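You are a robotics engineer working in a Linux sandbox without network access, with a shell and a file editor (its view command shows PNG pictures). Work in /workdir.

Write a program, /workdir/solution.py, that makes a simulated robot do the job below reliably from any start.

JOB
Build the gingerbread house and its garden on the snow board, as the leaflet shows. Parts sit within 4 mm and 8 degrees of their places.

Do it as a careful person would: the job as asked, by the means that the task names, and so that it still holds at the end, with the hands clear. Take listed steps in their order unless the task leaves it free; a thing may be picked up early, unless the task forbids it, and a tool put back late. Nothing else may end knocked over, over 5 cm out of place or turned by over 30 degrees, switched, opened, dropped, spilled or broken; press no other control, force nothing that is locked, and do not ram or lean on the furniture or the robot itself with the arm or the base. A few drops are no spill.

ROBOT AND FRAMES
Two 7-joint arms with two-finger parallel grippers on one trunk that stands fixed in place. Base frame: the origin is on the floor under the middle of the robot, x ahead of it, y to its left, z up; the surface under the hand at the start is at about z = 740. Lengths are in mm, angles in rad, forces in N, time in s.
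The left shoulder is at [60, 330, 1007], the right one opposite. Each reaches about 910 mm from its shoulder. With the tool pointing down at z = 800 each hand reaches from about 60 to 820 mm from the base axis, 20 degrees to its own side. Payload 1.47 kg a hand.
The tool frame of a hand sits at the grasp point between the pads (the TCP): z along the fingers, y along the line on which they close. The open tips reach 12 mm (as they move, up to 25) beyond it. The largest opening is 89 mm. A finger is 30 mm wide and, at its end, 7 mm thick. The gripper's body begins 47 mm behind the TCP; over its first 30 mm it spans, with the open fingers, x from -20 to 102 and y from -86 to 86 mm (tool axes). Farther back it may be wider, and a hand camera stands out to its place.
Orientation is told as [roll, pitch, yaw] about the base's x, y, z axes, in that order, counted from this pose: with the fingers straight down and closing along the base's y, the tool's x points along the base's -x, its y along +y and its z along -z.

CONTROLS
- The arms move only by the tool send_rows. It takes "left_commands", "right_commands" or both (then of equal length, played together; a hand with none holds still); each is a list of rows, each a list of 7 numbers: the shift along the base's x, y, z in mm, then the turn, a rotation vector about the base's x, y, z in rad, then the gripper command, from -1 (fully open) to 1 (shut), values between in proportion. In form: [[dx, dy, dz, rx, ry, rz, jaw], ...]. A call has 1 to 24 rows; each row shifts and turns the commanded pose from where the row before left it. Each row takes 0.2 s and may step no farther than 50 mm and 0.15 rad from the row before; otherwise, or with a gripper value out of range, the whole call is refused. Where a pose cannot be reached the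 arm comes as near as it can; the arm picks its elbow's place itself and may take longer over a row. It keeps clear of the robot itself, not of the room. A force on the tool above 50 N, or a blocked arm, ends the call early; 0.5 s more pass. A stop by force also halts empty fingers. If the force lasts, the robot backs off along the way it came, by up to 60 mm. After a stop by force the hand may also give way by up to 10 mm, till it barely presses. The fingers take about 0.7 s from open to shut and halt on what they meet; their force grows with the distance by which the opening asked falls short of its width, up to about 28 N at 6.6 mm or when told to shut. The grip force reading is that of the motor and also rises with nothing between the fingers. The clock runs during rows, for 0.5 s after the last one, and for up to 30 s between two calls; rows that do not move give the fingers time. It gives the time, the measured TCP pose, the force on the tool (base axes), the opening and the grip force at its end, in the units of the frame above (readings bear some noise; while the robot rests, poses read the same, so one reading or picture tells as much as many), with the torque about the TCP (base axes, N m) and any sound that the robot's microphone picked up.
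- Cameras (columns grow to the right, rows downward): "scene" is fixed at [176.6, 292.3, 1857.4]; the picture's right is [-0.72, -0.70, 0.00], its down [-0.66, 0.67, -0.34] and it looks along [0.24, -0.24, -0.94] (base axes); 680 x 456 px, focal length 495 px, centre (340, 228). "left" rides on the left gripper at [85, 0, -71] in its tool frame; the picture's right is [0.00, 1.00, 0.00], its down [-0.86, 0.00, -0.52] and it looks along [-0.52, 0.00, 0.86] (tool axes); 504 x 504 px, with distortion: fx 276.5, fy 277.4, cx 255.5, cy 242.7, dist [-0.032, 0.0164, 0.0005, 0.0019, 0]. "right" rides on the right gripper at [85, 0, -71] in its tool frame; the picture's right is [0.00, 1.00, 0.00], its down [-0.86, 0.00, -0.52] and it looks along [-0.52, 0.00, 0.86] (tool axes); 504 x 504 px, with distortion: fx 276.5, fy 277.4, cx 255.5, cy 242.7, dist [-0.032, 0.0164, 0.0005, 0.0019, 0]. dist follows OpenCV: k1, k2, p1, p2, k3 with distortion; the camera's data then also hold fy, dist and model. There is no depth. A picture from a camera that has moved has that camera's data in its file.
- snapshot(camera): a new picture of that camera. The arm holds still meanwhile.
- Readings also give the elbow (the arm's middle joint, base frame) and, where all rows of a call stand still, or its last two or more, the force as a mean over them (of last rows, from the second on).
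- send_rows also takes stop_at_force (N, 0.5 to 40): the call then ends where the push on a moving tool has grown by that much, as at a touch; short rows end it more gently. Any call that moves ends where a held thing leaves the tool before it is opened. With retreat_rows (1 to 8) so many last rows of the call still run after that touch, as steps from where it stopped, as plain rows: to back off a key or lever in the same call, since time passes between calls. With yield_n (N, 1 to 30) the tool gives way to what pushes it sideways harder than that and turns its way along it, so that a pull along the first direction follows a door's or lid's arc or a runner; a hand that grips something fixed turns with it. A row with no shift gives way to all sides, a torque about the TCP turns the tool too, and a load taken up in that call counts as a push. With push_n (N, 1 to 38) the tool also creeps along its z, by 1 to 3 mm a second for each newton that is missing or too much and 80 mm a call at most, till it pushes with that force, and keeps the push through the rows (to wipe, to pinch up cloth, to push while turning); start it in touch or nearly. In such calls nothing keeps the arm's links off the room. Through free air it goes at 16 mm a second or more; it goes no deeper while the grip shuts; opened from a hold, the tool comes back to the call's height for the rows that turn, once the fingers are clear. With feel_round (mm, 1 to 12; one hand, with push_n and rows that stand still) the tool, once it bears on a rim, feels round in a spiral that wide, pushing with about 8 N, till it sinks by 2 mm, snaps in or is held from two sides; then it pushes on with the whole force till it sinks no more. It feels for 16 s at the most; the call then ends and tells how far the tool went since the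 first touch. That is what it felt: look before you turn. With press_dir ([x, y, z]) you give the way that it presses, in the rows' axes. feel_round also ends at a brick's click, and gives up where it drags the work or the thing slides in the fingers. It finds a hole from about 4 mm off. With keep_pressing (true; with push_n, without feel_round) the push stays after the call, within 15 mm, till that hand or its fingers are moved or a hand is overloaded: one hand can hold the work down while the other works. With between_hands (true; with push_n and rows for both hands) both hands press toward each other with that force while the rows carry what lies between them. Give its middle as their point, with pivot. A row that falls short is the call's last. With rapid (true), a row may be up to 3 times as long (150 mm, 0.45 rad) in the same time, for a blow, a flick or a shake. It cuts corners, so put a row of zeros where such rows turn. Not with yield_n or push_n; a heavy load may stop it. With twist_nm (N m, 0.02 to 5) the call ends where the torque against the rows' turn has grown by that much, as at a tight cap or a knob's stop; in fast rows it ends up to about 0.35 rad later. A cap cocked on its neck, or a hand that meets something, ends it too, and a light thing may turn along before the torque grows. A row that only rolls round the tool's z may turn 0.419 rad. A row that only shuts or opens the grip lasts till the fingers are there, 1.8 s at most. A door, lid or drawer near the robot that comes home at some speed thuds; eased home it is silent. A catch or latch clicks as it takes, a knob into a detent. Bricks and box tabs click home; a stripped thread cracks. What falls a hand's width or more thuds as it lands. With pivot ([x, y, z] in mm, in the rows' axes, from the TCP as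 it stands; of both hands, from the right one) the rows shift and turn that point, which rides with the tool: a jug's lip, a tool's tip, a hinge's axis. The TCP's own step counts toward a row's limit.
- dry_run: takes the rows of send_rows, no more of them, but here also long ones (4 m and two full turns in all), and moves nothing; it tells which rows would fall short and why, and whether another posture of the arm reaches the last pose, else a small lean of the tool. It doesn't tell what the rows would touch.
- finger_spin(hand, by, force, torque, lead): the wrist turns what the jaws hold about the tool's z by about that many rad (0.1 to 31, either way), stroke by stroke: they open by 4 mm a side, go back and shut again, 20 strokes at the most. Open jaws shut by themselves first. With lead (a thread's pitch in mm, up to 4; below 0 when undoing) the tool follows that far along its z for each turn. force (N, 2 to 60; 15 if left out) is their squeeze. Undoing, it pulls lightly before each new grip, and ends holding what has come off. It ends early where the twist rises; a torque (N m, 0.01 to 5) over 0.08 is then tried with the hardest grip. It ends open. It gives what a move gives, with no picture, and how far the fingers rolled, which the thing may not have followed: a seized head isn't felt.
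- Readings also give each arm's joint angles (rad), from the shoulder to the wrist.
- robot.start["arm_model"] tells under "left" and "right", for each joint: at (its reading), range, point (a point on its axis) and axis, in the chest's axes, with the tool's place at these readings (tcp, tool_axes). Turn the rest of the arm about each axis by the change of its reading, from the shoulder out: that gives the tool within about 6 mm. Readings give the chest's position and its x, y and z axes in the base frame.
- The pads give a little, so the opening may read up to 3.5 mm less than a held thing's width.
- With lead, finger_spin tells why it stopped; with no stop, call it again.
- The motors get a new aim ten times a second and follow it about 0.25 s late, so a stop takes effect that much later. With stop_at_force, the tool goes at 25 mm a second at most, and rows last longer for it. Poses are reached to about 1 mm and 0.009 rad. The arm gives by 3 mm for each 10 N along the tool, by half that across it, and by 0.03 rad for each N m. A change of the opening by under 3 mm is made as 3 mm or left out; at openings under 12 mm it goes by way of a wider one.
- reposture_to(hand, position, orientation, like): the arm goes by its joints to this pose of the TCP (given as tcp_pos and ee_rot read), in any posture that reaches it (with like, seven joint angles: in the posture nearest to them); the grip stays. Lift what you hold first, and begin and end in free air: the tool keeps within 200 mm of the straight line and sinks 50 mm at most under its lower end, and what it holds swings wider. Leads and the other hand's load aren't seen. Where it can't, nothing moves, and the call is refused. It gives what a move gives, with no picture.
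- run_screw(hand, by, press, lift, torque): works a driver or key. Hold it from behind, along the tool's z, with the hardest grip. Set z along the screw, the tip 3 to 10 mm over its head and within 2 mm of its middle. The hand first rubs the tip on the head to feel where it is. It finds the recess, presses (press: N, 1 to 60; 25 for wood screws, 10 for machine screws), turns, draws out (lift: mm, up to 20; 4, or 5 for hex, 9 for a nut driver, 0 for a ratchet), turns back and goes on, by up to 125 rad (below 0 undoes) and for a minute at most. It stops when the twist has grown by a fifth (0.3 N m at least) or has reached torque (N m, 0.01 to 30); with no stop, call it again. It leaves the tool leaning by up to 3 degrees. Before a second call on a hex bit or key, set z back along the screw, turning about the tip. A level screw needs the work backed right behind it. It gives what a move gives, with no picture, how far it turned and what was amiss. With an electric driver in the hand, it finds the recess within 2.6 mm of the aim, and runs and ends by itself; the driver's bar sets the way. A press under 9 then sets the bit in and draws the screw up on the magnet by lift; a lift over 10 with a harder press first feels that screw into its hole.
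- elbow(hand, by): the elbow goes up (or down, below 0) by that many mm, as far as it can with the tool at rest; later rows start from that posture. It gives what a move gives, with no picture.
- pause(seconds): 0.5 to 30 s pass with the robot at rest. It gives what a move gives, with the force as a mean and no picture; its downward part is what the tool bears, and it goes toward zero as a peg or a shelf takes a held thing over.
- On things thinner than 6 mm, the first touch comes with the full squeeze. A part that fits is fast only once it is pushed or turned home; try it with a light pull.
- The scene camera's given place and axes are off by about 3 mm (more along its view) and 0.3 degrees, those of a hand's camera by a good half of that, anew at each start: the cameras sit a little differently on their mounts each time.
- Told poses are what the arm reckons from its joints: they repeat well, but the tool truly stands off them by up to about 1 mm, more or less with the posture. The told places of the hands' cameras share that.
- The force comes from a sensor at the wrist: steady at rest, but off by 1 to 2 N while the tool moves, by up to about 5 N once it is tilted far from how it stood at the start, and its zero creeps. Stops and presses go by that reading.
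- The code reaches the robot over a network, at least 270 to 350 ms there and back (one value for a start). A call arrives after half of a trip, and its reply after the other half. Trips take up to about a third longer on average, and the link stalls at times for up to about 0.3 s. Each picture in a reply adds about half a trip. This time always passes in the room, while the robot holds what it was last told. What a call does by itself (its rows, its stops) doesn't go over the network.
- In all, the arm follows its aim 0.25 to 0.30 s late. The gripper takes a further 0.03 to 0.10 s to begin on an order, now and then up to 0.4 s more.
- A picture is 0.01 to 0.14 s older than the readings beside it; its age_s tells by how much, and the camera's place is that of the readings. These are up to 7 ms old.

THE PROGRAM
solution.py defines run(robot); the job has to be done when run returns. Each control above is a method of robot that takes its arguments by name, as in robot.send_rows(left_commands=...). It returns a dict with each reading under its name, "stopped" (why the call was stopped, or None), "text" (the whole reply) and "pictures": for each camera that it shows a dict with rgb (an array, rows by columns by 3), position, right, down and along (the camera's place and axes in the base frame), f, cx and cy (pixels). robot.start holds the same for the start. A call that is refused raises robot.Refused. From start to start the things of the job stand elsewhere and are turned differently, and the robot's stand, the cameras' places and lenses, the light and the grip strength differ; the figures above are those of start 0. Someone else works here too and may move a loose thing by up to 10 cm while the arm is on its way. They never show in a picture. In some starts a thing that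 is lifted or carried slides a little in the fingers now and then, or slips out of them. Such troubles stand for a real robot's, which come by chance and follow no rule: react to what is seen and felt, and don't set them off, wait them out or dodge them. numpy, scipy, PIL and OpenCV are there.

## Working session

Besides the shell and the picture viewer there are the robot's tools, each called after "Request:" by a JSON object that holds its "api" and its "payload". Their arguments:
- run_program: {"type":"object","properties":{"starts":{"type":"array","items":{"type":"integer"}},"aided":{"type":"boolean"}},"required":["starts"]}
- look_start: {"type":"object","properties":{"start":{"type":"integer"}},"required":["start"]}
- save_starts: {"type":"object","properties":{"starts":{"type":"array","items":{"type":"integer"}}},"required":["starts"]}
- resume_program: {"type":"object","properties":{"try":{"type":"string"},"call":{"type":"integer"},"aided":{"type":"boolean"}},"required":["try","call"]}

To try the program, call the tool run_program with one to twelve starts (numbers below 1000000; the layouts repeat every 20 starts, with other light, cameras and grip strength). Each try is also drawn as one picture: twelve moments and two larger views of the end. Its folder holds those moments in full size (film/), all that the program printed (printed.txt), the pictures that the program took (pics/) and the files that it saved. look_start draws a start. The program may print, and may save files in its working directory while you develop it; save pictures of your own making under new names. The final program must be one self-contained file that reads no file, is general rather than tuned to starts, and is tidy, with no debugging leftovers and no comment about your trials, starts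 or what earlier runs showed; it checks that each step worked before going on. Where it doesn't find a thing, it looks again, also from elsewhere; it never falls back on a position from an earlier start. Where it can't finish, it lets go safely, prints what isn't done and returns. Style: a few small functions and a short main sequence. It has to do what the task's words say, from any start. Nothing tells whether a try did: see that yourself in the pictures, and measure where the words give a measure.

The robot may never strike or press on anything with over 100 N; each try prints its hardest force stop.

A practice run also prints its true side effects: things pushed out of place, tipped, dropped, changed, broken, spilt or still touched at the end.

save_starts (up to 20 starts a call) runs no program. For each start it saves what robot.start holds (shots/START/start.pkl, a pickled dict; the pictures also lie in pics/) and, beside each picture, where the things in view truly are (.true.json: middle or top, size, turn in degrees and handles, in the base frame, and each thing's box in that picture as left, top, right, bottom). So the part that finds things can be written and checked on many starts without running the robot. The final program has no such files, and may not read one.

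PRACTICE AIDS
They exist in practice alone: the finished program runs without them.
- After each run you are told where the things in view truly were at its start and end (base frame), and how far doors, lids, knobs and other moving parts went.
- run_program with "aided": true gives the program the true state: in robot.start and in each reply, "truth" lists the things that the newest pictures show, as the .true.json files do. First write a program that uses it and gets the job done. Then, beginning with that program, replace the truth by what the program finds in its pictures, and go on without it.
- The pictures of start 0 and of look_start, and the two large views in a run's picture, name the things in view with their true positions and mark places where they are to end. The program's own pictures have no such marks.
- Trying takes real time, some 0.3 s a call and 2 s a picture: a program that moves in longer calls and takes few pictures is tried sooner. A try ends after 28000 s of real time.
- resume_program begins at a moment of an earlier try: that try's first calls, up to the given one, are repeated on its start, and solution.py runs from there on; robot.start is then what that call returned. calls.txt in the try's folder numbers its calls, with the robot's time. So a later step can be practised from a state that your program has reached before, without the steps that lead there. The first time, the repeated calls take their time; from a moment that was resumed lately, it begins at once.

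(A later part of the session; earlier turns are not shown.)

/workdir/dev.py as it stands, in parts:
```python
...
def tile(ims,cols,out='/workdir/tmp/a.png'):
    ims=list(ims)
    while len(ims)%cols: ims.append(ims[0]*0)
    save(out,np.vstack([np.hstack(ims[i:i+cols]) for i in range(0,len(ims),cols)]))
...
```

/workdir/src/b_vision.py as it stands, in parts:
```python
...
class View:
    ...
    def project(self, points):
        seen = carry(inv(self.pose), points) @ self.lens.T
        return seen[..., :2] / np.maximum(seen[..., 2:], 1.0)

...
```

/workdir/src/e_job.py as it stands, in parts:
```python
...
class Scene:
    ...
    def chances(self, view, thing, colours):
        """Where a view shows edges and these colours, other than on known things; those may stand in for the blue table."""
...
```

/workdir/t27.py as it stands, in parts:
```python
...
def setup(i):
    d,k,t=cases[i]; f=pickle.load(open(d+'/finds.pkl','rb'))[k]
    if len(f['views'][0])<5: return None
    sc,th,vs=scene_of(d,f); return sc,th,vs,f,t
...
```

```bash
cd /workdir && export OMP_NUM_THREADS=1; python3 t27.py v 61 67 68 1 | cut -c1-200 | awk '/found/ || /BAD|ok/ || /snow board/ || /-> 0.[1-9]/'; cat > t36.py <<'EOF'
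from t27 import *
ims=[]
for i in map(int,sys.argv[1:]):
    sc,th,vs,f,t=setup(i)
    for v in vs:
        c=np.clip(v.project(np.array(t['centre'])),60,443).astype(int); m=sc.chances(v,th,[th.solids[0].colour,'blue'])
        for im in (v.rgb*1.6,np.dstack([m[th.solids[0].colour],np.hypot(*m['edges'].transpose(2,0,1)),m['blue']*.6])*255):
            ims.append(cv2.resize(up(im[c[1]-60:c[1]+60,c[0]-60:c[0]+60].clip(0,255)),(260,260),interpolation=cv2.INTER_NEAREST))
tile(ims,6)
EOF
python3 t36.py 61 67 68
```

```text
   find door None [412.   76.1 818.3  92.7  -6.6   4.4] like [0.13 0.77 0.76] sharp [0.48 0.76 0.6 ] shares [0.   0.55 0.42] -> 0.17 true: [-45.3 -37.8   1.9] yaw 84 tilt 64/93
   find door None [412.1  73.6 813.   89.9   0.    0.4] like [0.14 0.78 0.79] sharp [0.47 0.68 0.58] shares [0.   0.7  0.43] -> 0.22 true: [-38.3 -39.1   0.3] yaw 88 tilt 64/90
   find door None [ 375.8   84.   774.2  -59.4   71.4 -156.7] like [0.77 0.4  0.24] sharp [0.6  0.54 0.49] shares [0.5 0.  0. ] -> 0.14 true: [ 5.9  4.3 10.4] yaw 65 tilt 64/81
   find door None [426.   62.2 846.5 120.9  15.6  -9.8] like [0.15 0.79 0.83] sharp [0.4  0.61 0.51] shares [0.17 0.44 0.6 ] -> 0.15 true: [-26.7 -56.8  36.3] yaw -82 tilt 64/120
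   find door None [ 373.8   66.   766.3  -54.6   50.3 -147.6] like [0.78 0.44 0.34] sharp [0.86 0.42 0.53] shares [0.56 0.   0.  ] -> 0.20 true: [ 1.8 -0.4 -5.8] yaw 56 tilt 64/68
   find door None [ 386.6   53.9  750.9  -24.4   39.4 -143.1] like [0.78 0.43 0.48] sharp [0.83 0.4  0.48] shares [0.69 0.03 0.  ] -> 0.24 true: [ -1.8 -10.7  -3.7] yaw 51 tilt 64/45
   find door None [416.8  85.5 821.   67.    7.2   4.4] like [0.2  0.56 0.85] sharp [0.48 0.58 0.84] shares [0.05 0.52 0.48] -> 0.15 true: [-39.7 -63.5 -14.5] yaw 84 tilt 64/67
   find door None [425.3  62.5 846.1 128.6   5.3 -15.8] like [0.15 0.8  0.78] sharp [0.35 0.7  0.54] shares [0.23 0.4  0.68] -> 0.14 true: [-37.3 -38.9  42.9] yaw -76 tilt 64/128
   find door None [411.7  74.2 809.9  67.7  16.3  -0.1] like [0.14 0.66 0.81] sharp [0.41 0.51 0.69] shares [0.   0.52 0.5 ] -> 0.13 true: [-26.1 -53.6 -18.1] yaw 88 tilt 64/69
   find door snow board [372.4  51.8 746.6   0.1   0.  -92.1] like [0.69 0.53 0.43] sharp [0.4  0.39 0.36] shares [0.19 0.   0.  ] -> 0.04 true: [ 8.8  2.  -2.6] yaw 0 tilt 64/0
   found door None [ 386.6   53.9  750.9  -24.4   39.4 -143.1] 0.24 true: [ -1.8 -10.7  -3.7] yaw 51 tilt 64/45
61 BAD door        v3 s 0.24 right 0.20 err 11.5 tilt  45/ 64  5s
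   find door None [421.3  98.2 763.1 -16.9   1.3 -82. ] like [0.67 0.18 0.14] sharp [0.89 0.39 0.36] shares [0.69 0.   0.  ] -> 0.22 true: [ 1.6  6.1 -0. ] yaw -0 tilt 9/17
   find door None [430.3  99.3 758.9   0.6  -0.9  95.9] like [0.57 0.29 0.2 ] sharp [0.87 0.41 0.36] shares [0.89 0.   0.  ] -> 0.20 true: [-1.4 -5.2  1.2] yaw 2 tilt 9/1
   find door None [466.9 107.5 818.  -20.9  33.4 -95.2] like [0.37 0.82 0.7 ] sharp [0.43 0.53 0.47] shares [0.26 0.71 0.62] -> 0.13 true: [ 25.6 -21.9 -56.2] yaw 13 tilt 9/39
   find door None [446.4  82.9 780.4  45.1  46.3 166.5] like [0.78 0.37 0.26] sharp [0.72 0.41 0.44] shares [0.36 0.   0.  ] -> 0.10 true: [ 2.5  3.  -9.7] yaw -68 tilt 9/61
   find door None [433.7 100.1 752.   10.4  -2.3  96.2] like [0.66 0.41 0.32] sharp [0.96 0.4  0.4 ] shares [0.86 0.   0.  ] -> 0.24 true: [-0.9  4.8  7.8] yaw 2 tilt 9/11
   find door None [427.7  99.  763.    8.6  -1.   95.9] like [0.66 0.2  0.16] sharp [0.96 0.35 0.4 ] shares [0.87 0.   0.  ] -> 0.24 true: [-1.3 -4.  -2.1] yaw 2 tilt 9/9
   find door None [420.9  98.2 763.7 -16.9   1.2 -83.3] like [0.67 0.17 0.14] sharp [0.89 0.38 0.37] shares [0.68 0.   0.  ] -> 0.18 true: [ 1.4  6.7 -0.4] yaw 1 tilt 9/17
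   find door None [ 432.8  108.1  752.1  -16.3   12.8 -103.8] like [0.69 0.3  0.41] sharp [0.85 0.37 0.41] shares [0.38 0.   0.  ] -> 0.10 true: [ 0.4 -5.7  9. ] yaw 22 tilt 9/21
   find door None [435.5  99.4 762.8   6.    0.7 -85.8] like [0.44 0.27 0.26] sharp [0.84 0.41 0.37] shares [0.8 0.  0. ] -> 0.10 true: [ 1.1  3.2 -3. ] yaw 4 tilt 9/6
   find door snow board [432.1  89.5 746.9  -0.1   0.1 -84.4] like [0.57 0.39 0.3 ] sharp [0.41 0.39 0.31] shares [0.26 0.   0.  ] -> 0.04 true: [-8.2  4.7 13.1] yaw 2 tilt 9/0
   found door None [427.7  99.  763.    8.6  -1.   95.9] 0.24 true: [-1.3 -4.  -2.1] yaw 2 tilt 9/9
67 ok  door        v3 s 0.24 right 0.24 err  4.7 tilt   9/  9  5s
   find door None [ 460.1   86.4  757.4   10.4   31.7 -132.3] like [0.79 0.54 0.33] sharp [0.58 0.46 0.4 ] shares [0.6  0.2  0.09] -> 0.15 true: [  1.9 -15.4  -1.3] yaw 48 tilt 0/33
   find door None [456.9  85.  776.3   4.9 -67.6 -52.3] like [0.78 0.5  0.38] sharp [0.61 0.45 0.4 ] shares [0.6  0.   0.31] -> 0.15 true: [ -4.7 -13.5 -12.9] yaw -32 tilt 0/68
   find door snow board [431.5  87.2 747.2  -0.7  -0.  -84.3] like [0.44 0.48 0.34] sharp [0.67 0.39 0.34] shares [0.47 0.   0.  ] -> 0.04 true: [-1.5  3.3  0.8] yaw 0 tilt 0/1
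   found door None [456.9  85.  776.3   4.9 -67.6 -52.3] 0.15 true: [ -4.7 -13.5 -12.9] yaw -32 tilt 0/68
68 BAD door        v3 s 0.15 right 0.04 err 69.4 tilt  90/  0  5s
   find door None [ 425.5 -306.2  783.5  -56.1  -88.5  -33.1] like [0.66 0.68] sharp [0.95 0.56] shares [0.74 0.52] -> 0.20 true: [-9.9  3.1  0. ] yaw -60 tilt 90/89
   find door None [ 429.4 -243.7  786.5 -162.9  -88.6 -106. ] like [0.66 0.68] sharp [0.83 0.84] shares [0.48 0.58] -> 0.18 true: [-11.7   2.1   2.6] yaw 13 tilt 90/91
   find door None [ 427.6 -293.7  774.8  -78.2  -87.1  -10.1] like [0.59 0.6 ] sharp [0.68 0.67] shares [0.7  0.44] -> 0.12 true: [ -0.9   1.  -12.3] yaw -83 tilt 90/89
   find door None [ 426.8 -302.6  778.2  136.8   85.4 -132.9] like [0.58 0.64] sharp [0.96 0.73] shares [0.76 0.51] -> 0.18 true: [ 2.6 -1.5 -3.3] yaw 40 tilt 90/93
   find door None [ 428.5 -306.5  785.7   98.4   79.7 -169.4] like [0.61 0.72] sharp [0.91 0.85] shares [0.56 0.75] -> 0.20 true: [10.6 -2.6  0.7] yaw 76 tilt 90/91
   find door None [ 426.4 -243.4  787.   107.8  -79.   -16. ] like [0.61 0.74] sharp [0.98 1.05] shares [0.45 0.72] -> 0.23 true: [-10.8  -2.7   3.3] yaw -77 tilt 90/93
   find door None [ 429.9 -295.6  795.5  160.5   57.4 -104.5] like [0.56 0.77] sharp [0.65 1.09] shares [0.35 0.82] -> 0.26 true: [ 8.2 -2.7 -2.1] yaw 12 tilt 90/120
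   find door None [ 427.9 -301.6  773.6  -64.5  -87.5  -23.9] like [0.66 0.63] sharp [0.99 0.81] shares [0.79 0.47] -> 0.19 true: [-0.   0.7 -4.5] yaw -69 tilt 90/89
   find door None [ 425.3 -306.2  784.   -46.8  -88.5  -42.7] like [0.66 0.67] sharp [0.95 0.58] shares [0.74 0.49] -> 0.17 true: [-10.5   3.2   0. ] yaw -50 tilt 90/89
   find door None [ 425.8 -252.1  794.9  158.    57.6   71.7] like [0.75 0.65] sharp [0.79 0.57] shares [0.87 0.32] -> 0.23 true: [ 5.9 -2.2  1.2] yaw 15 tilt 90/120
   find door snow board [397.7   3.2 746.5  -0.1   0.  -88.8] like [0.08 0.02] sharp [0.4 0.4] shares [0. 0.] -> 0.00 true: [279.8  24.2  -2.5] yaw -4 tilt 90/0
   found door None [ 429.9 -295.6  795.5  160.5   57.4 -104.5] 0.26 true: [ 8.2 -2.7 -2.1] yaw 12 tilt 90/120
 1 BAD door        v2 s 0.26 right 0.19 err  8.9 tilt 120/ 90  3s
```

View /workdir/tmp/a.png

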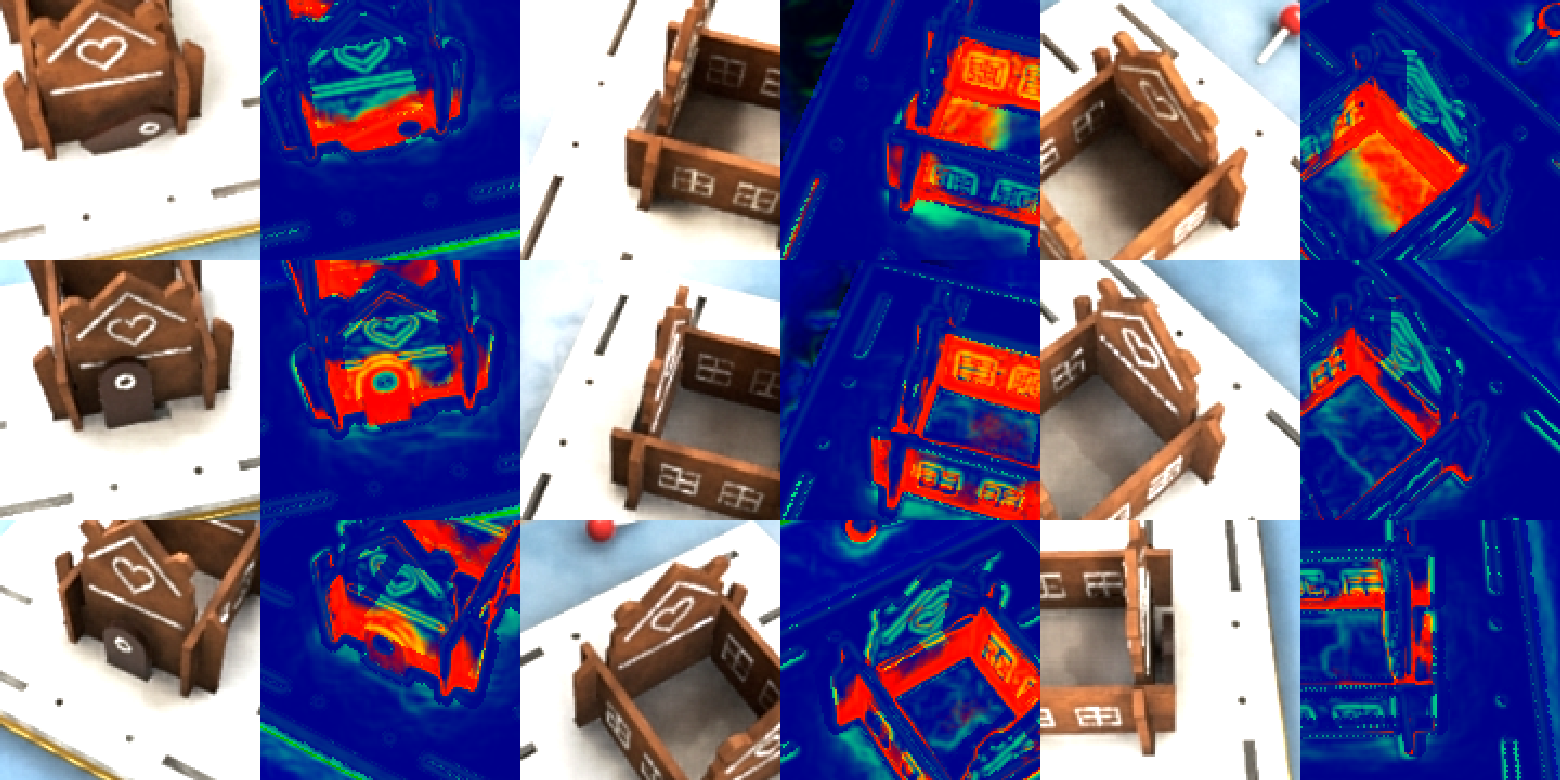

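```bash
cd /workdir && ls && wc -l src/*.py && cat make.py && cat ed.py
```

```text
base.py
cm.py
dev.py
ed.py
ev.py
geo.py
kin.py
known.json
lg.sh
m1.py
m2.py
m3.py
m4.py
make.py
mv.py
old
pics
runs
rv.py
sheet.py
shots
sm.sh
solution.py
src
st.py
st2.py
st3.py
st4.py
st5.py
st6.py
start0
survey.py
t1.py
t10.py
t11.py
t12.py
t13.py
t14.py
t15.py
t16.py
t17.py
t18.py
t19.py
t2.py
t20.py
t21.py
t22.py
t23.py
t24.py
t25.py
t26.py
t27.py
t28.py
t29.py
t3.py
t30.py
t31.py
t32.py
t33.py
t34.py
t35.py
t36.py
t4.py
t5.py
t6.py
t7.py
t8.py
t9.py
tmp
  187 src/a_geometry.py
  333 src/b_vision.py
  185 src/c_arm.py
  205 src/d_things.py
  576 src/e_job.py
   85 src/f_dev.py
 1571 total
import glob,re,sys
s=''.join(open(f).read() for f in sorted(glob.glob('/workdir/src/*.py')))
if 'final' in sys.argv:
    s=re.sub(r'\n*# DEV-BEGIN.*?# DEV-END\n','\n',s,flags=re.S)
    s=''.join(l for l in s.splitlines(True) if '# DEV' not in l)
open('/workdir/solution.py','w').write(s); compile(s,'solution.py','exec'); print(s.count('\n'),'lines')
def sub(path, old, new, count=1):
    s=open(path).read(); assert old in s, (path, old[:60]); open(path,'w').write(s.replace(old,new,count))
def cut(path, a, b, new):
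    s=open(path).read(); i=s.index(a); j=s.index(b,i) if b else len(s); open(path,'w').write(s[:i]+new+s[j:])
A,B,C,D,E,F='src/a_geometry.py','src/b_vision.py','src/c_arm.py','src/d_things.py','src/e_job.py','src/f_dev.py'
```

```bash
cd /workdir && cat src/a_geometry.py src/b_vision.py
```

```text
"""Builds the gingerbread house and its garden on the snow board, in the leaflet's order.

Poses are 4x4 matrices in the base frame (mm).  Every thing has a small solid model.  It is
first found by its colours and then measured by fitting its outline to a hand camera's picture.
"""
from contextlib import suppress
from itertools import cycle

import cv2
import numpy as np
from scipy.ndimage import binary_fill_holes
from scipy.spatial.transform import Rotation

# ---------------------------------------------------------------- poses

inv = np.linalg.inv
DOWN = np.diag([-1.0, 1.0, -1.0, 1.0])


def at(x=0.0, y=0.0, z=0.0, roll=0.0, pitch=0.0, yaw=0.0):
    """A pose from a place and three angles in degrees."""
    pose = np.eye(4)
    pose[:3, :3] = Rotation.from_euler("xyz", [roll, pitch, yaw], degrees=True).as_matrix()
    pose[:3, 3] = x, y, z
    return pose


def place_of(pose):
    return np.r_[pose[:3, 3], Rotation.from_matrix(pose[:3, :3]).as_euler("xyz", degrees=True)]


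def from_vector(v):
    """A pose from a shift and a rotation vector."""
    pose = np.eye(4)
    pose[:3, :3], pose[:3, 3] = cv2.Rodrigues(np.array(v[3:], float))[0], v[:3]
    return pose


def between(a, b):
    """The shift and the rotation vector, in base axes, that lead from pose a to pose b."""
    turn = Rotation.from_matrix(b[:3, :3] @ a[:3, :3].T).as_rotvec()
    return np.r_[b[:3, 3] - a[:3, 3], turn]


def apart(a, b):
    """How far two poses differ, in mm and in degrees."""
    v = between(a, b)
    return np.linalg.norm(v[:3]), np.degrees(np.linalg.norm(v[3:]))


def carry(pose, points):
    return np.asarray(points, float) @ pose[:3, :3].T + pose[:3, 3]


def lifted(pose, height):
    return at(z=height) @ pose


def withdrawn(tool, distance):
    """A hand drawn back as steeply as it can without a finger meeting what lies between them."""
    way = np.array([0, 0, 1]) - tool[2, 1] * tool[:3, 1]
    return at(*distance * way / np.linalg.norm(way)) @ tool


def heading(pose):
    return np.degrees(np.arctan2(pose[1, 0], pose[0, 0]))


def level(pose, z):
    """The same place and heading, standing upright at height z."""
    return at(*pose[:2, 3], z, yaw=heading(pose))


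# ---------------------------------------------------------------- solid models

class Solid:
    """A union of prisms of one colour: its faces, points all over it, and points along its edges.

    Each edge point has its tangent, and the normal of the prism's cap that it bounds, if any.
    """

    def __init__(self, colour, *prisms, spacing=2.0):
        self.colour, self.faces, edges = colour, [], []
        for rings, low, high, frame in prisms:
            caps = [[carry(frame, np.c_[r, np.full(len(r), h)]) for r in rings] for h in (low, high)]
            self.faces += caps if high > low else caps[:1]
            for a, b in zip(*caps):
                a2, b2, up = np.roll(a, -1, 0), np.roll(b, -1, 0), np.tile(frame[:3, 2], (len(a), 1))
                edges += zip(b, b2, up)
                if high > low:
                    edges += [*zip(a2, a, -up), *zip(a, b, 0 * up)]
                    self.faces += [[np.array(quad)] for quad in zip(a, a2, b2, b)]
        points = []
        for a, b, cap in edges:
            length = np.linalg.norm(b - a)
            count = max(1, int(length / spacing))
            points += [(a + (b - a) * (i + 0.5) / count, (b - a) / length, cap) for i in range(count)]
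        self.points, self.tangents, self.caps = self.edges = np.swapaxes(points, 0, 1)
        self.middle = (self.points.min(0) + self.points.max(0)) / 2
        shrink = np.random.default_rng(0).uniform(0, 0.9, (len(points), 1)) ** 0.3
        self.inside = self.middle + (self.points - self.middle) * shrink


def rectangle(width, depth, x=0.0, y=0.0):
    return np.array([[-1, -1], [1, -1], [1, 1], [-1, 1]]) * [width / 2, depth / 2] + [x, y]


def circle(radius, x=0.0, y=0.0, sides=16):
    angles = np.arange(sides) * 2 * np.pi / sides
    return np.c_[np.cos(angles), np.sin(angles)] * radius + [x, y]


def slab(rings, low, high, frame=at()):
    return rings, low, high, frame


def box(x0, y0, z0, x1, y1, z1):
    return slab([rectangle(x1 - x0, y1 - y0, (x0 + x1) / 2, (y0 + y1) / 2)], z0, z1)


def plate(colour, half):
    """A standing biscuit from the right half of its outline: x along it, y through it, z up."""
    half = np.array(half, float)
    other = half[::-1][half[::-1, 0] > 0] * [-1, 1]
    return Solid(colour, slab([np.r_[half, other]], -3, 3, at(roll=90)))


def ball(colour, radius=11.0):
    heights = np.sin(np.radians(np.arange(7.5, 90, 15))) * radius
    return Solid(colour, *(slab([circle(np.sqrt(radius ** 2 - h ** 2))], -h, h) for h in heights), spacing=4)


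TABLE_Z, BOARD_Z, RACK_Z = 740.0, 760.0, 758.0

GABLE = plate("ginger", [(58, 0), (60, 2), (60, 74.5), (49.3, 85), (47, 82), (47, 41), (39, 41), (39, 82),
                         (36.5, 85), (36.5, 98), (31, 103.5), (35, 109), (35.5, 115), (30, 120.5),
                         (25, 120), (19.5, 115), (0, 134.5)])
WALL = plate("ginger", [(38.7, 0), (41.2, 2.5), (41.2, 30), (48.8, 30), (48.8, 2.5), (51.3, 0), (62, 0), (62, 60)])
DOOR = plate("chocolate", [(14, 0), (16, 2), (16, 44), (14.8, 50.1), (11.3, 55.3), (6.1, 58.8), (0, 60)])
LOWER_TREE = plate("green", [(21.8, 0), (21.8, 13), (28.8, 13), (18, 32), (22.5, 32), (12, 55), (6.3, 55),
                             (3.8, 52.5), (3.8, 33.5)])
UPPER_TREE = plate("green", [(3.8, 21), (3.8, 3), (6.3, 0), (28.8, 0), (18.5, 19), (22.5, 19), (12.5, 39.5),
                             (15.5, 39.5), (0, 68)])
FENCE = plate("wood", [(30, 0), (32, 2), (32, 36), (24, 44), (16, 36), (8, 44), (0, 36)])
ROOF = Solid("ginger", slab([rectangle(140, 100), *(rectangle(11, 17.5, x, 13.5) for x in (-45, 45))], 0, 6))
KNOB = Solid("pink", slab([circle(9, 0, 4.5)], 6, 22))
CANE = Solid("striped", slab([circle(6)], -65, 65, at(pitch=90)))
CANE_REST = Solid("wood", box(-50, -14, -18, 50, 14, -6), spacing=4)
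STICK = Solid("white", slab([circle(2.5)], -43, -12), slab([circle(1.7)], -44, -43))
HOLE = Solid("black", slab([circle(3.3)], 0, 0))
CUTS = [circle(3.3, -27, -80, 8), circle(3.3, 27, -80, 8),
        *(rectangle(length, 7.6, x, y) for length, x, y in [(121.2, 0, -22), (121.2, 0, 68), (33.2, 0, -35), (45.2, -113, -22),
                                                            (45.2, 113, -22), (65.2, -85, -82), (65.2, 85, -82)])]
OPENINGS = Solid("black", slab(CUTS, 0, 0))
BOARD = Solid("snow", slab([rectangle(296, 200, 0, -2), *CUTS], 0, 0))
BOARD_SIDES = Solid("not gold", box(-148, -102, -12.5, 148, 98, 0))
GARDEN_RACK = Solid("wood", box(-100, -80, -18, 100, 80, 0), spacing=4)
WALL_RACK = Solid("baked", box(-75, -76, -18, 75, 76, 0), spacing=4)
LEAFLET = Solid("white", slab([rectangle(420, 297, 0, 148.5)], 0, 0, at(roll=62)), spacing=4)
DRAWINGS = carry(at(roll=62), [(x + dx, y + dy, 0) for x, y in [(-145, 45), (-20, 55), (126, 55), (-145, 135), (-45, 135),
                                                                (55, 135), (155, 135), (53, 228), (160, 228)]
                               for dx, dy in circle(12, sides=6)])
PAD = np.array([(15.7, -22), (15.7, 11), (14.4, 12.3), (-14.4, 12.3), (-15.7, 11), (-15.7, -22)])
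OPEN_PADS = Solid("black", *(slab([PAD], y, y + 6.8, at(roll=90)) for y in (-52, 45.2)), spacing=1)


def fingertip(width):
    """How far the fingers reach beyond the tool point at this opening."""
    return np.sqrt(55 ** 2 - (width / 2 - 8.9) ** 2) - 29.7


def hand_boxes(width):
    """The hand in tool axes as boxes (low corner, high corner): pads, links, body, camera and wrist."""
    y, z = width / 2, fingertip(width)
    finger = np.array([(-15.7, y, z - 35, 15.7, y + 7, z), (-9, y, z - 45, 9, y + 12.5, z - 7),
                       (-15, y, -50, 15, y + 22, z - 40), (-13, y, -75, 13, y + 49, z - 60)])
    mirrored = finger[:, [0, 4, 2, 3, 1, 5]] * [1, -1, 1, 1, -1, 1]
    body = [(-24, -50, -60, 24, 50, -46), (-37, -50, -150, 37, 50, -58), (-60, -20, -115, -37, 20, -80),
            (72, -24, -97, 110, 24, -62), (-55, -55, -300, 55, 55, -150)]
    return np.array([row for pair in zip(finger, mirrored) for row in pair] + body)


CORNERS = [(x, y, z) for x in (0, 3) for y in (1, 4) for z in (2, 5)]


def hand_solid(width, first=0):
    return Solid("black", *(box(*corners) for corners in hand_boxes(width)[first:-2]), spacing=500)

# ---------------------------------------------------------------- pictures

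HUES = {"blue": (-0.14, 0.09), "neutral": (0.02, -0.01), "ginger": (0.44, -0.42), "wood": (0.19, -0.44),
        "green": (-0.45, -0.65), "red": (0.87, -0.09), "yellow": (0.07, -0.88), "pink": (0.28, 0.07)}


def ramp(value, low, high):
    return np.clip((value - low) / (high - low), 0, 1)


def colour_maps(rgb):
    """For each material, how much each pixel looks like it (0 to 1)."""
    smooth = cv2.GaussianBlur(rgb, (0, 0), 0.7) + 6
    red, blue = (np.log(smooth[..., i] / smooth[..., 1]) for i in (0, 2))
    gaps = np.array([np.hypot(red - r, blue - b) for r, b in HUES.values()])
    odds = np.exp((gaps.min(0) - gaps) / 0.035)
    value, pale = smooth.max(2), smooth.min(2)
    maps = dict(zip(HUES, odds / odds.sum(0) * ramp(value, 25, 45)))
    maps["white"] = maps["neutral"] * ramp(value, 85, 125)
    maps["black"] = ramp(value, 85, 50) * ramp(np.abs(red - blue), 0.35, 0.2)
    maps["snow"] = maps["white"] * ramp(pale / cv2.dilate(pale, np.ones((11, 11))), 0.65, 0.87)
    maps["not gold"] = 1 - maps["yellow"]
    maps["striped"] = maps["white"] + maps["red"] + maps["pink"]
    maps["chocolate"] = ramp(red, 0.12, 0.22) * ramp(value / np.maximum(55, 140 + 270 * blue), 1.2, 0.9) * ramp(red + blue, -0.2, -0.05)
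    maps["baked"] = maps["ginger"] + maps["wood"]
    maps["rosy"] = maps["red"] + maps["pink"]
    maps["printed"] = maps["baked"] + maps["rosy"]
    return {name: m.astype(np.float32) for name, m in maps.items()}


def edge_map(rgb):
    """For each pixel a vector as long as an edge there is clear, at twice the angle of its normal."""
    light = np.log(cv2.GaussianBlur(rgb, (0, 0), 0.7) + 12)
    squares = (cv2.Sobel(light, -1, 1, 0) + 1j * cv2.Sobel(light, -1, 0, 1)) ** 2
    strength = np.abs(squares).sum(2)
    edges = squares.sum(2) / (np.maximum(strength, 0.7 * cv2.dilate(strength, np.ones((3, 3)))) + 0.5)
    return cv2.GaussianBlur(np.dstack([edges.real, edges.imag]).astype(np.float32), (0, 0), 0.8)


def sample(image, uv):
    """The image's values at pixel places; 0 outside of it."""
    flat = np.asarray(uv, np.float32).reshape(len(uv), -1, 2)
    values = cv2.remap(image, flat[..., 0], flat[..., 1], cv2.INTER_LINEAR)
    return values.reshape(np.shape(uv)[:-1] + image.shape[2:])


def before_lens(ring, near=10):
    """The part of a polygon, in camera axes, that lies in front of the camera."""
    ahead = ring[:, 2] > near
    if ahead.all():
        return ring
    steps = np.roll(ring, -1, 0) - ring
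    cuts = ring + steps * (near - ring[:, 2:]) / (steps[:, 2:] + 1e-9)
    return np.stack([ring, cuts], 1)[np.c_[ahead, ahead != np.roll(ahead, -1)]]


class View:
    """A picture without distortion, with its camera's pose and its colour maps."""

    def __init__(self, picture, gains, pose):
        f, self.pose = picture["f"], pose
        self.lens = np.array([[f, 0, picture["cx"]], [0, picture.get("fy", f), picture["cy"]], [0, 0, 1]])
        rgb = (picture["rgb"] * gains).astype(np.float32)
        grid = cv2.initUndistortRectifyMap(self.lens, np.array(picture.get("dist", [0.0] * 5), float), None,
                                           self.lens, rgb.shape[1::-1], cv2.CV_32FC1)
        self.rgb = cv2.remap(rgb, *grid, cv2.INTER_CUBIC, borderMode=cv2.BORDER_REPLICATE).clip(0, 255)
        self.maps = colour_maps(self.rgb)

    def project(self, points):
        seen = carry(inv(self.pose), points) @ self.lens.T
        return seen[..., :2] / np.maximum(seen[..., 2:], 1.0)

    def cover(self, bodies, scale=1):
        """A mask of the pixels that the (solid, pose) pairs fill."""
        mask = np.zeros(np.array(self.rgb.shape[:2]) * scale, np.uint8)
        for solid, pose in bodies:
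            to_camera = inv(self.pose) @ pose
            for face in solid.faces:
                rings = [before_lens(carry(to_camera, ring)) @ self.lens.T for ring in face]
                corners = [((r[:, :2] / r[:, 2:] + 0.5) * scale - 0.5) * 16 for r in rings if len(r)]
                if corners:
                    cv2.fillPoly(mask, [c.round().astype(np.int32) for c in corners], 1, shift=4)
        return mask.astype(np.float32)

    def hidden_by(self, bodies):
        return cv2.dilate(self.cover(bodies), np.ones((7, 7)))


def outline(view, solid, pose, hidden, floor=0.0):
    """A view, a solid's colour, its edge points on the visible outline, and their outward normals in the picture."""
    points = carry(pose, solid.points)
    uv = view.project(points)
    along = view.project(points + 0.5 * solid.tangents @ pose[:3, :3].T) - uv
    length = np.linalg.norm(along, axis=1, keepdims=True) + 1e-9
    normals = along[:, ::-1] * [1, -1] / length
    filled = view.cover([(solid, pose)], 3)
    inward = np.subtract(*(sample(filled, (uv + s * normals) * 3 + 1) for s in (-0.9, 0.9)))
    keep = (uv > 8).all(1) & (uv < np.array(view.rgb.shape[1::-1]) - 9).all(1) & (points[:, 2] > floor)
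    keep &= (np.abs(inward) > 0.8) & (length[:, 0] > 0.05) & (sample(hidden, uv) == 0)
    return view, solid.colour, points[keep], (normals * np.sign(inward)[:, None])[keep]


def edge_offsets(view, colour, uv, normals, reach):
    """How far along each normal the colour ends, and whether it clearly does.  Close by, any edge will do."""
    steps = np.arange(-reach - 3, reach + 3.1, 0.5)
    line = uv[:, None] + normals[:, None] * steps[:, None]
    kernel = np.array([[1, 1, 1, 1, 1, 0, 0, 0, -1, -1, -1, -1, -1]], np.float32) / 5
    drop = cv2.filter2D(sample(view.maps[colour], line), -1, kernel)[:, 6:-6]
    if reach <= 3:
        change = cv2.filter2D(np.log(sample(view.rgb, line) + 8), -1, kernel)[:, 6:-6]
        drop = np.maximum(drop, 0.8 * np.tanh(2.5 * np.linalg.norm(change, axis=2)))
    best = np.argmax(drop - 0.25 * np.abs(steps[6:-6]) / max(reach, 6), axis=1)
    offsets, span = steps[6:-6][best], np.arange(-2.5, 2.6, 0.5)
    clear = drop[np.arange(len(uv)), best] > 0.4
    for _ in range(2):
        rgb = sample(view.rgb, uv[:, None] + normals[:, None] * (offsets[:, None] + span)[..., None])
        contrast = rgb[:, 0] - rgb[:, -1]
        share = ((rgb - rgb[:, -1:]) * contrast[:, None]).sum(2) / ((contrast ** 2).sum(1)[:, None] + 1)
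        offsets = offsets + np.clip((share[:, 1:-1].sum(1) + 0.5) * 0.5 - 2.5, -1, 1)
    return offsets, clear & (np.linalg.norm(contrast, axis=1) > 10)


def fit(outlines, frame, slack, reach=10, squash=0.0):
    """The rigid motion that brings outlines onto their pictures' edges, and the share of them that it confirms.

    slack holds how far they may be off along (mm) and about (degrees) the axes of frame,
    and squash by what part they may have given along its y.
    """
    outlines = [o for o in outlines if len(o[2])]
    slack = np.r_[slack[:3], np.radians(slack[3:]), squash, 0.3] + 1e-9
    state = np.zeros(8)  # the shift, the turn, the squash, and how much blur widens the outline

    def pixels(view, points, state):
        return view.project(carry(frame @ from_vector(state[:6]) @ np.diag([1, 1 + state[6], 1, 1]) @ inv(frame), points))

    for span in (reach, reach, max(3, reach // 2), 3, 2):
        rows, offsets = [np.zeros((0, 8))], [[]]
        for view, colour, points, normals in outlines:
            uv = pixels(view, points, state)
            found, clear = edge_offsets(view, colour, uv, normals, span)
            slopes = [((pixels(view, points, state + d) - uv) * normals).sum(1) / 1e-4 for d in np.eye(7, 8) * 1e-4]
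            rows.append(np.c_[np.transpose(slopes), np.ones(len(uv))][clear])
            offsets.append(found[clear] - state[7])
        rows, offsets, step = np.vstack(rows) * slack, np.concatenate(offsets), np.zeros(8)
        for width in np.geomspace(span, max(0.35, span / 8), 8):
            weights = 0.15 / width ** 2 / (1 + ((offsets - rows @ step) / width) ** 2) ** 2
            step = np.linalg.solve(rows.T * weights @ rows + np.eye(8), rows.T * weights @ offsets - state / slack)
        state += step * slack
    fit.state, fit.total, fit.outlines = state, sum(len(o[2]) for o in outlines), [(c, pixels(v, p, state), n) for v, c, p, n in outlines]  # DEV
    confirmed = (np.abs(offsets - rows @ step) < 1).sum()
    return frame @ from_vector(state[:6]) @ inv(frame), confirmed / max(sum(len(o[2]) for o in outlines), 30)


def foot_shift(view, solid, pose, foot, shifts, hidden):
    """Which of the shifts puts a solid's lowest edges where the snow begins, and how clearly they show there.

    A white stick is told from the snow by its shade, a plate from its own shadow by its colour.
    """
    top, channels = (1, [-2, 0, 2.5]) if solid.colour not in ("white", "black") else (15, [0, 0, 1])
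    *_, points, normals = outline(view, solid, pose, view.hidden_by([view.hand]))
    heights = carry(inv(foot), points)[:, 2:]
    points, normals, heights = (values[heights[:, 0] < top] for values in (points, normals, heights))
    sides = (np.abs(normals[:, 0]) > 0.8) & (top > 1)
    if sides.all():
        return np.zeros(3), 0.0
    uv = view.project(points + shifts[:, None] * (1 - heights / 44))
    light = np.log(cv2.GaussianBlur(view.rgb, (0, 0), 0.6) + 8) @ np.float32(channels)
    rise = np.tanh(2 * (sample(light, uv + 1.2 * normals) - sample(light, uv - 1.2 * normals))) * (1 - sample(hidden, uv))
    clarity = rise[:, ~sides].mean(1).clip(0) * (np.abs(rise[:, sides]).sum(1) + 0.01) / (sides.sum() + 0.01)
    spread = (shifts ** 2).sum(1)
    index = np.argmax(clarity / (1 + spread / spread.max()))
    foot_shift.uv = uv[index]  # DEV
    return shifts[index], np.sqrt(clarity[index])


def white_balance(rgb):
    """The gains that make the palest pixels grey."""
    pale = rgb.min(2)
    white = rgb[pale >= np.percentile(pale, 92)].mean(0)
    return white.mean() / white


def told_pose(picture):
    axes = np.array([picture["right"], picture["down"], picture["along"]]).T
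    return from_vector(np.r_[picture["position"], Rotation.from_matrix(axes).as_rotvec()])


def camera_mount(view, tool):
    """The camera's pose in tool axes, from where its picture shows the open pads, and the share of them that shows."""
    hidden = view.hidden_by([(hand_solid(89, first=2), tool)])
    motion, share = fit([outline(view, OPEN_PADS, tool, hidden)], view.pose, [2, 2, 3, 0, 0, 0.2], reach=14)
    return inv(motion @ tool) @ view.pose, share


def placed(places, points):
    """A thing's points at many places, each given as x, y, z, roll, pitch and yaw."""
    turns = Rotation.from_euler("xyz", places[:, 3:], degrees=True).as_matrix()
    return points @ turns.transpose(0, 2, 1) + places[:, None, :3]


def cells(points):
    """Where points lie on the 2 mm grid of a relief."""
    return (points[..., :2] + [0, 700]) / 2


def relief(things):
    """How high things stand over the table; a room with walls all round counts as solid."""
    heights = np.zeros((700, 550), np.float32)
    faces = [carry(t.pose, face[0]) for t in things for s in t.solids for face in s.faces]
    for face in sorted(faces, key=lambda face: face[:, 2].mean()):
        cv2.fillPoly(heights, [cells(face).round().astype(np.int32)], face[:, 2].mean() - TABLE_Z)
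    return np.where(binary_fill_holes(heights > 60) & (heights < 60), np.float32(70), heights)


def table_in(views):
    """Which cells of a relief lie between places where the views show the blue table."""
    y, x = np.mgrid[-700:700:2, 0:1100:2]
    blue = np.max([sample(view.maps["blue"], view.project(np.dstack([x, y, 0 * x + TABLE_Z]))) for view in views], 0)
    seen = np.argwhere(cv2.erode(blue, np.ones((11, 11))) > 0.5)[:, ::-1]
    return cv2.fillConvexPoly(np.zeros(x.shape, np.uint8), cv2.convexHull(np.int32(seen)), 1) > 0 if len(seen) else False


class Search:
    """Seeks a thing by its colours and edges, among places at which its plan can be.

    marks holds points of the plan by colour, and maps, for each view, where those colours and the edges are.
    The plan's origin is at a fixed height, or else the body's edges rest on a relief, tilted as sway allows.
    """

    def __init__(self, views, maps, marks, height, body, relief, sway):
        self.views, self.maps, self.marks, self.random = views, maps, marks, np.random.default_rng(0)
        self.height, self.body, self.relief, self.sway = height, body, relief, np.array(sway)

    def likeness(self, places):
        """How well each view shows the marks at each place."""
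        points = {colour: placed(places, marks) for colour, marks in self.marks.items()}
        return np.array([np.prod([sample(maps[c], view.project(p)).mean(1) + 0.02 for c, p in points.items()], 0)
                         for view, maps in zip(self.views, self.maps)]) ** (1 / len(points))

    def sharpness(self, places):
        """How well each view shows, at each place, those edges of a tumbled plate that face it."""
        if not self.sway.all():
            return np.ones((1, 1))
        points, tangents, caps = self.body
        starts, ends, scores = placed(places, points), placed(places, points + tangents), []
        turns = Rotation.from_euler("xyz", places[:, 3:], degrees=True).inv()
        for view, maps in zip(self.views, self.maps):
            uv, eyes = view.project(starts), turns.apply(view.pose[:3, 3] - places[:, :3])
            facing = np.maximum(eyes @ caps.T, eyes @ np.cross(tangents, caps).T) >= 0
            along = ((view.project(ends) - uv) @ [1, 1j]) ** 2 * facing
            scores.append(-(sample(maps["edges"], uv) @ [1, -1j] * along).real.sum(1) / np.abs(along).sum(1))
        return (0.4 + 2 * np.array(scores)).clip(0)

    def lowness(self, places):
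        """Lets places down onto the relief; tells how low they have come."""
        if self.sway.any():
            points = placed(places, self.body[0])
            places[:, 2] += (TABLE_Z + sample(self.relief, cells(points)) - points[..., 2]).max(1)
        return self.height - places[:, 2]

    def shows(self, view, places):
        """Whether places lie in a view's picture, and not behind the relief."""
        rays = places[:, None, :3] + (view.pose[:3, 3] - places[:, None, :3]) * np.linspace(0.04, 0.3, 20)[:, None]
        clear = (rays[..., 2] > TABLE_Z + sample(self.relief, cells(rays))).all(1)
        return clear & (np.abs(view.project(places[:, :3]) - view.lens[:2, 2]).max(1) < 235)

    def pooled(self, places, scores):
        """One score for each place from those of the views that show it."""
        shown = np.array([self.shows(view, places) for view in self.views]) + Q[0]
        return 0.3 * (scores * shown.clip(Q[1], 1)).max(0) + 0.7 * (scores * shown).sum(0) / shown.sum(0).clip(Q[2])

    def merit(self, places):
        return self.pooled(places, self.likeness(places) * self.sharpness(places))

    def resting_merit(self, places):
        return np.exp(self.lowness(places) / 500) * self.merit(places)

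    def guesses(self, view, chance, points, count=9000):
        """Places that put one of the points on a pixel of its colour; a third of them stand on edge."""
        rows, columns = np.nonzero(chance >= min(0.45, chance.max()))
        rays = self.random.choice(np.c_[columns, rows, np.ones(len(rows))], count) @ inv(view.lens).T @ view.pose[:3, :3].T
        places, upset = np.zeros((count, 6)), self.random.random((count, 1)) ** 2
        angles = self.random.uniform(-1, 1, (count, 3)) * np.c_[upset * [1, 1], np.ones(count)]
        angles[::3, :2] = np.c_[self.random.choice([-1, 1], count), self.random.uniform(-1.5, 1.5, count).round()][::3]
        places[:, 2], places[:, 3:] = self.height, angles * [*(90 * self.sway), 180]
        points = self.random.choice(points, (count, 1))
        for _ in range(3):
            marks = placed(places, points)[:, 0]
            spots = view.pose[:3, 3] + rays * ((marks[:, 2] - view.pose[2, 3]) / np.minimum(rays[:, 2], -0.01))[:, None]
            places[:, :2] += (spots - marks)[:, :2]
            self.lowness(places)
        return places

    def climb(self, places, merit, steps, scales):
        """Improves places by ever smaller random steps; gives them with the best first."""
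        for scale in scales:
            trials = places[:, None] + self.random.normal(0, scale, (len(places), 10, 6)) * steps * (np.arange(10) > 0)[:, None]
            trials[..., 4] = trials[..., 4].clip(-90, 90)
            scores = merit(trials.reshape(-1, 6)).reshape(-1, 10)
            places = trials[np.arange(len(places)), scores.argmax(1)]
        return places[np.argsort(-scores.max(1))]

    def distinct(self, places, count, gap):
        """The first few places that differ by a gap from those before them."""
        points, chosen = placed(places, self.body[0, ::10]), [0]
        for index in range(len(places)):
            if len(chosen) < count and np.linalg.norm(points[chosen] - points[index], axis=2).mean(1).min() > gap:
                chosen.append(index)
        return places[chosen]

    def run(self, near, radius, hints):
        """A few different likely places within a radius or near hints, and how doubtful they are for not having settled."""
        places = [self.guesses(view, maps[colour], points) for view, maps in zip(self.views, self.maps)
                  for colour, points in self.marks.items() if colour != "blue"]
        places = np.vstack([[*near, self.height, 0, 0, 0], *(p[np.hypot(*(p[:, :2] - near).T) < radius][:3000] for p in places)])
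        size, merit = np.ptp(self.marks["blue"], axis=0).max() / 7, self.merit if self.sway.all() else self.resting_merit
        steps = np.array([size, size, size * self.sway.any() / 2, *(15 * self.sway), 17])
        places = self.climb(places[np.argsort(-self.resting_merit(places))[:500]], self.resting_merit, steps, [1, 0.8, 0.6, 0.5, 0.4])
        turned = [place_of(at(*place) @ at(yaw=yaw)) * [1, 1, 1, *self.sway, 1]
                  for place in self.distinct(places, 10, size) for yaw in range(45, 360, 45)]
        places = self.climb(np.vstack([self.distinct(places, 120, size / 2), turned, *hints]), merit, steps, np.geomspace(0.7, 0.15, 12))
        places = self.climb(self.distinct(places, 30, size / 3), merit, steps, np.geomspace(0.3, 0.03, 16))
        likely = self.distinct(places, 5, size)
        if not self.sway.any():
            return [(place, 1.0) for place in likely]
        scales = np.geomspace(1, 0.03, 16)
        settled = self.climb(likely, self.lowness, [0, 0, 0, *(8 * self.sway), 0], scales)
        return [*((place, 1.0) for place in self.climb(settled, self.resting_merit, [size, size, 0, 0, 0, 10], scales)),
                *((place, 1.2) for place in likely)]

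import os, json
Q = json.loads(os.environ.get("Q", "[0, 0, 1]"))
```

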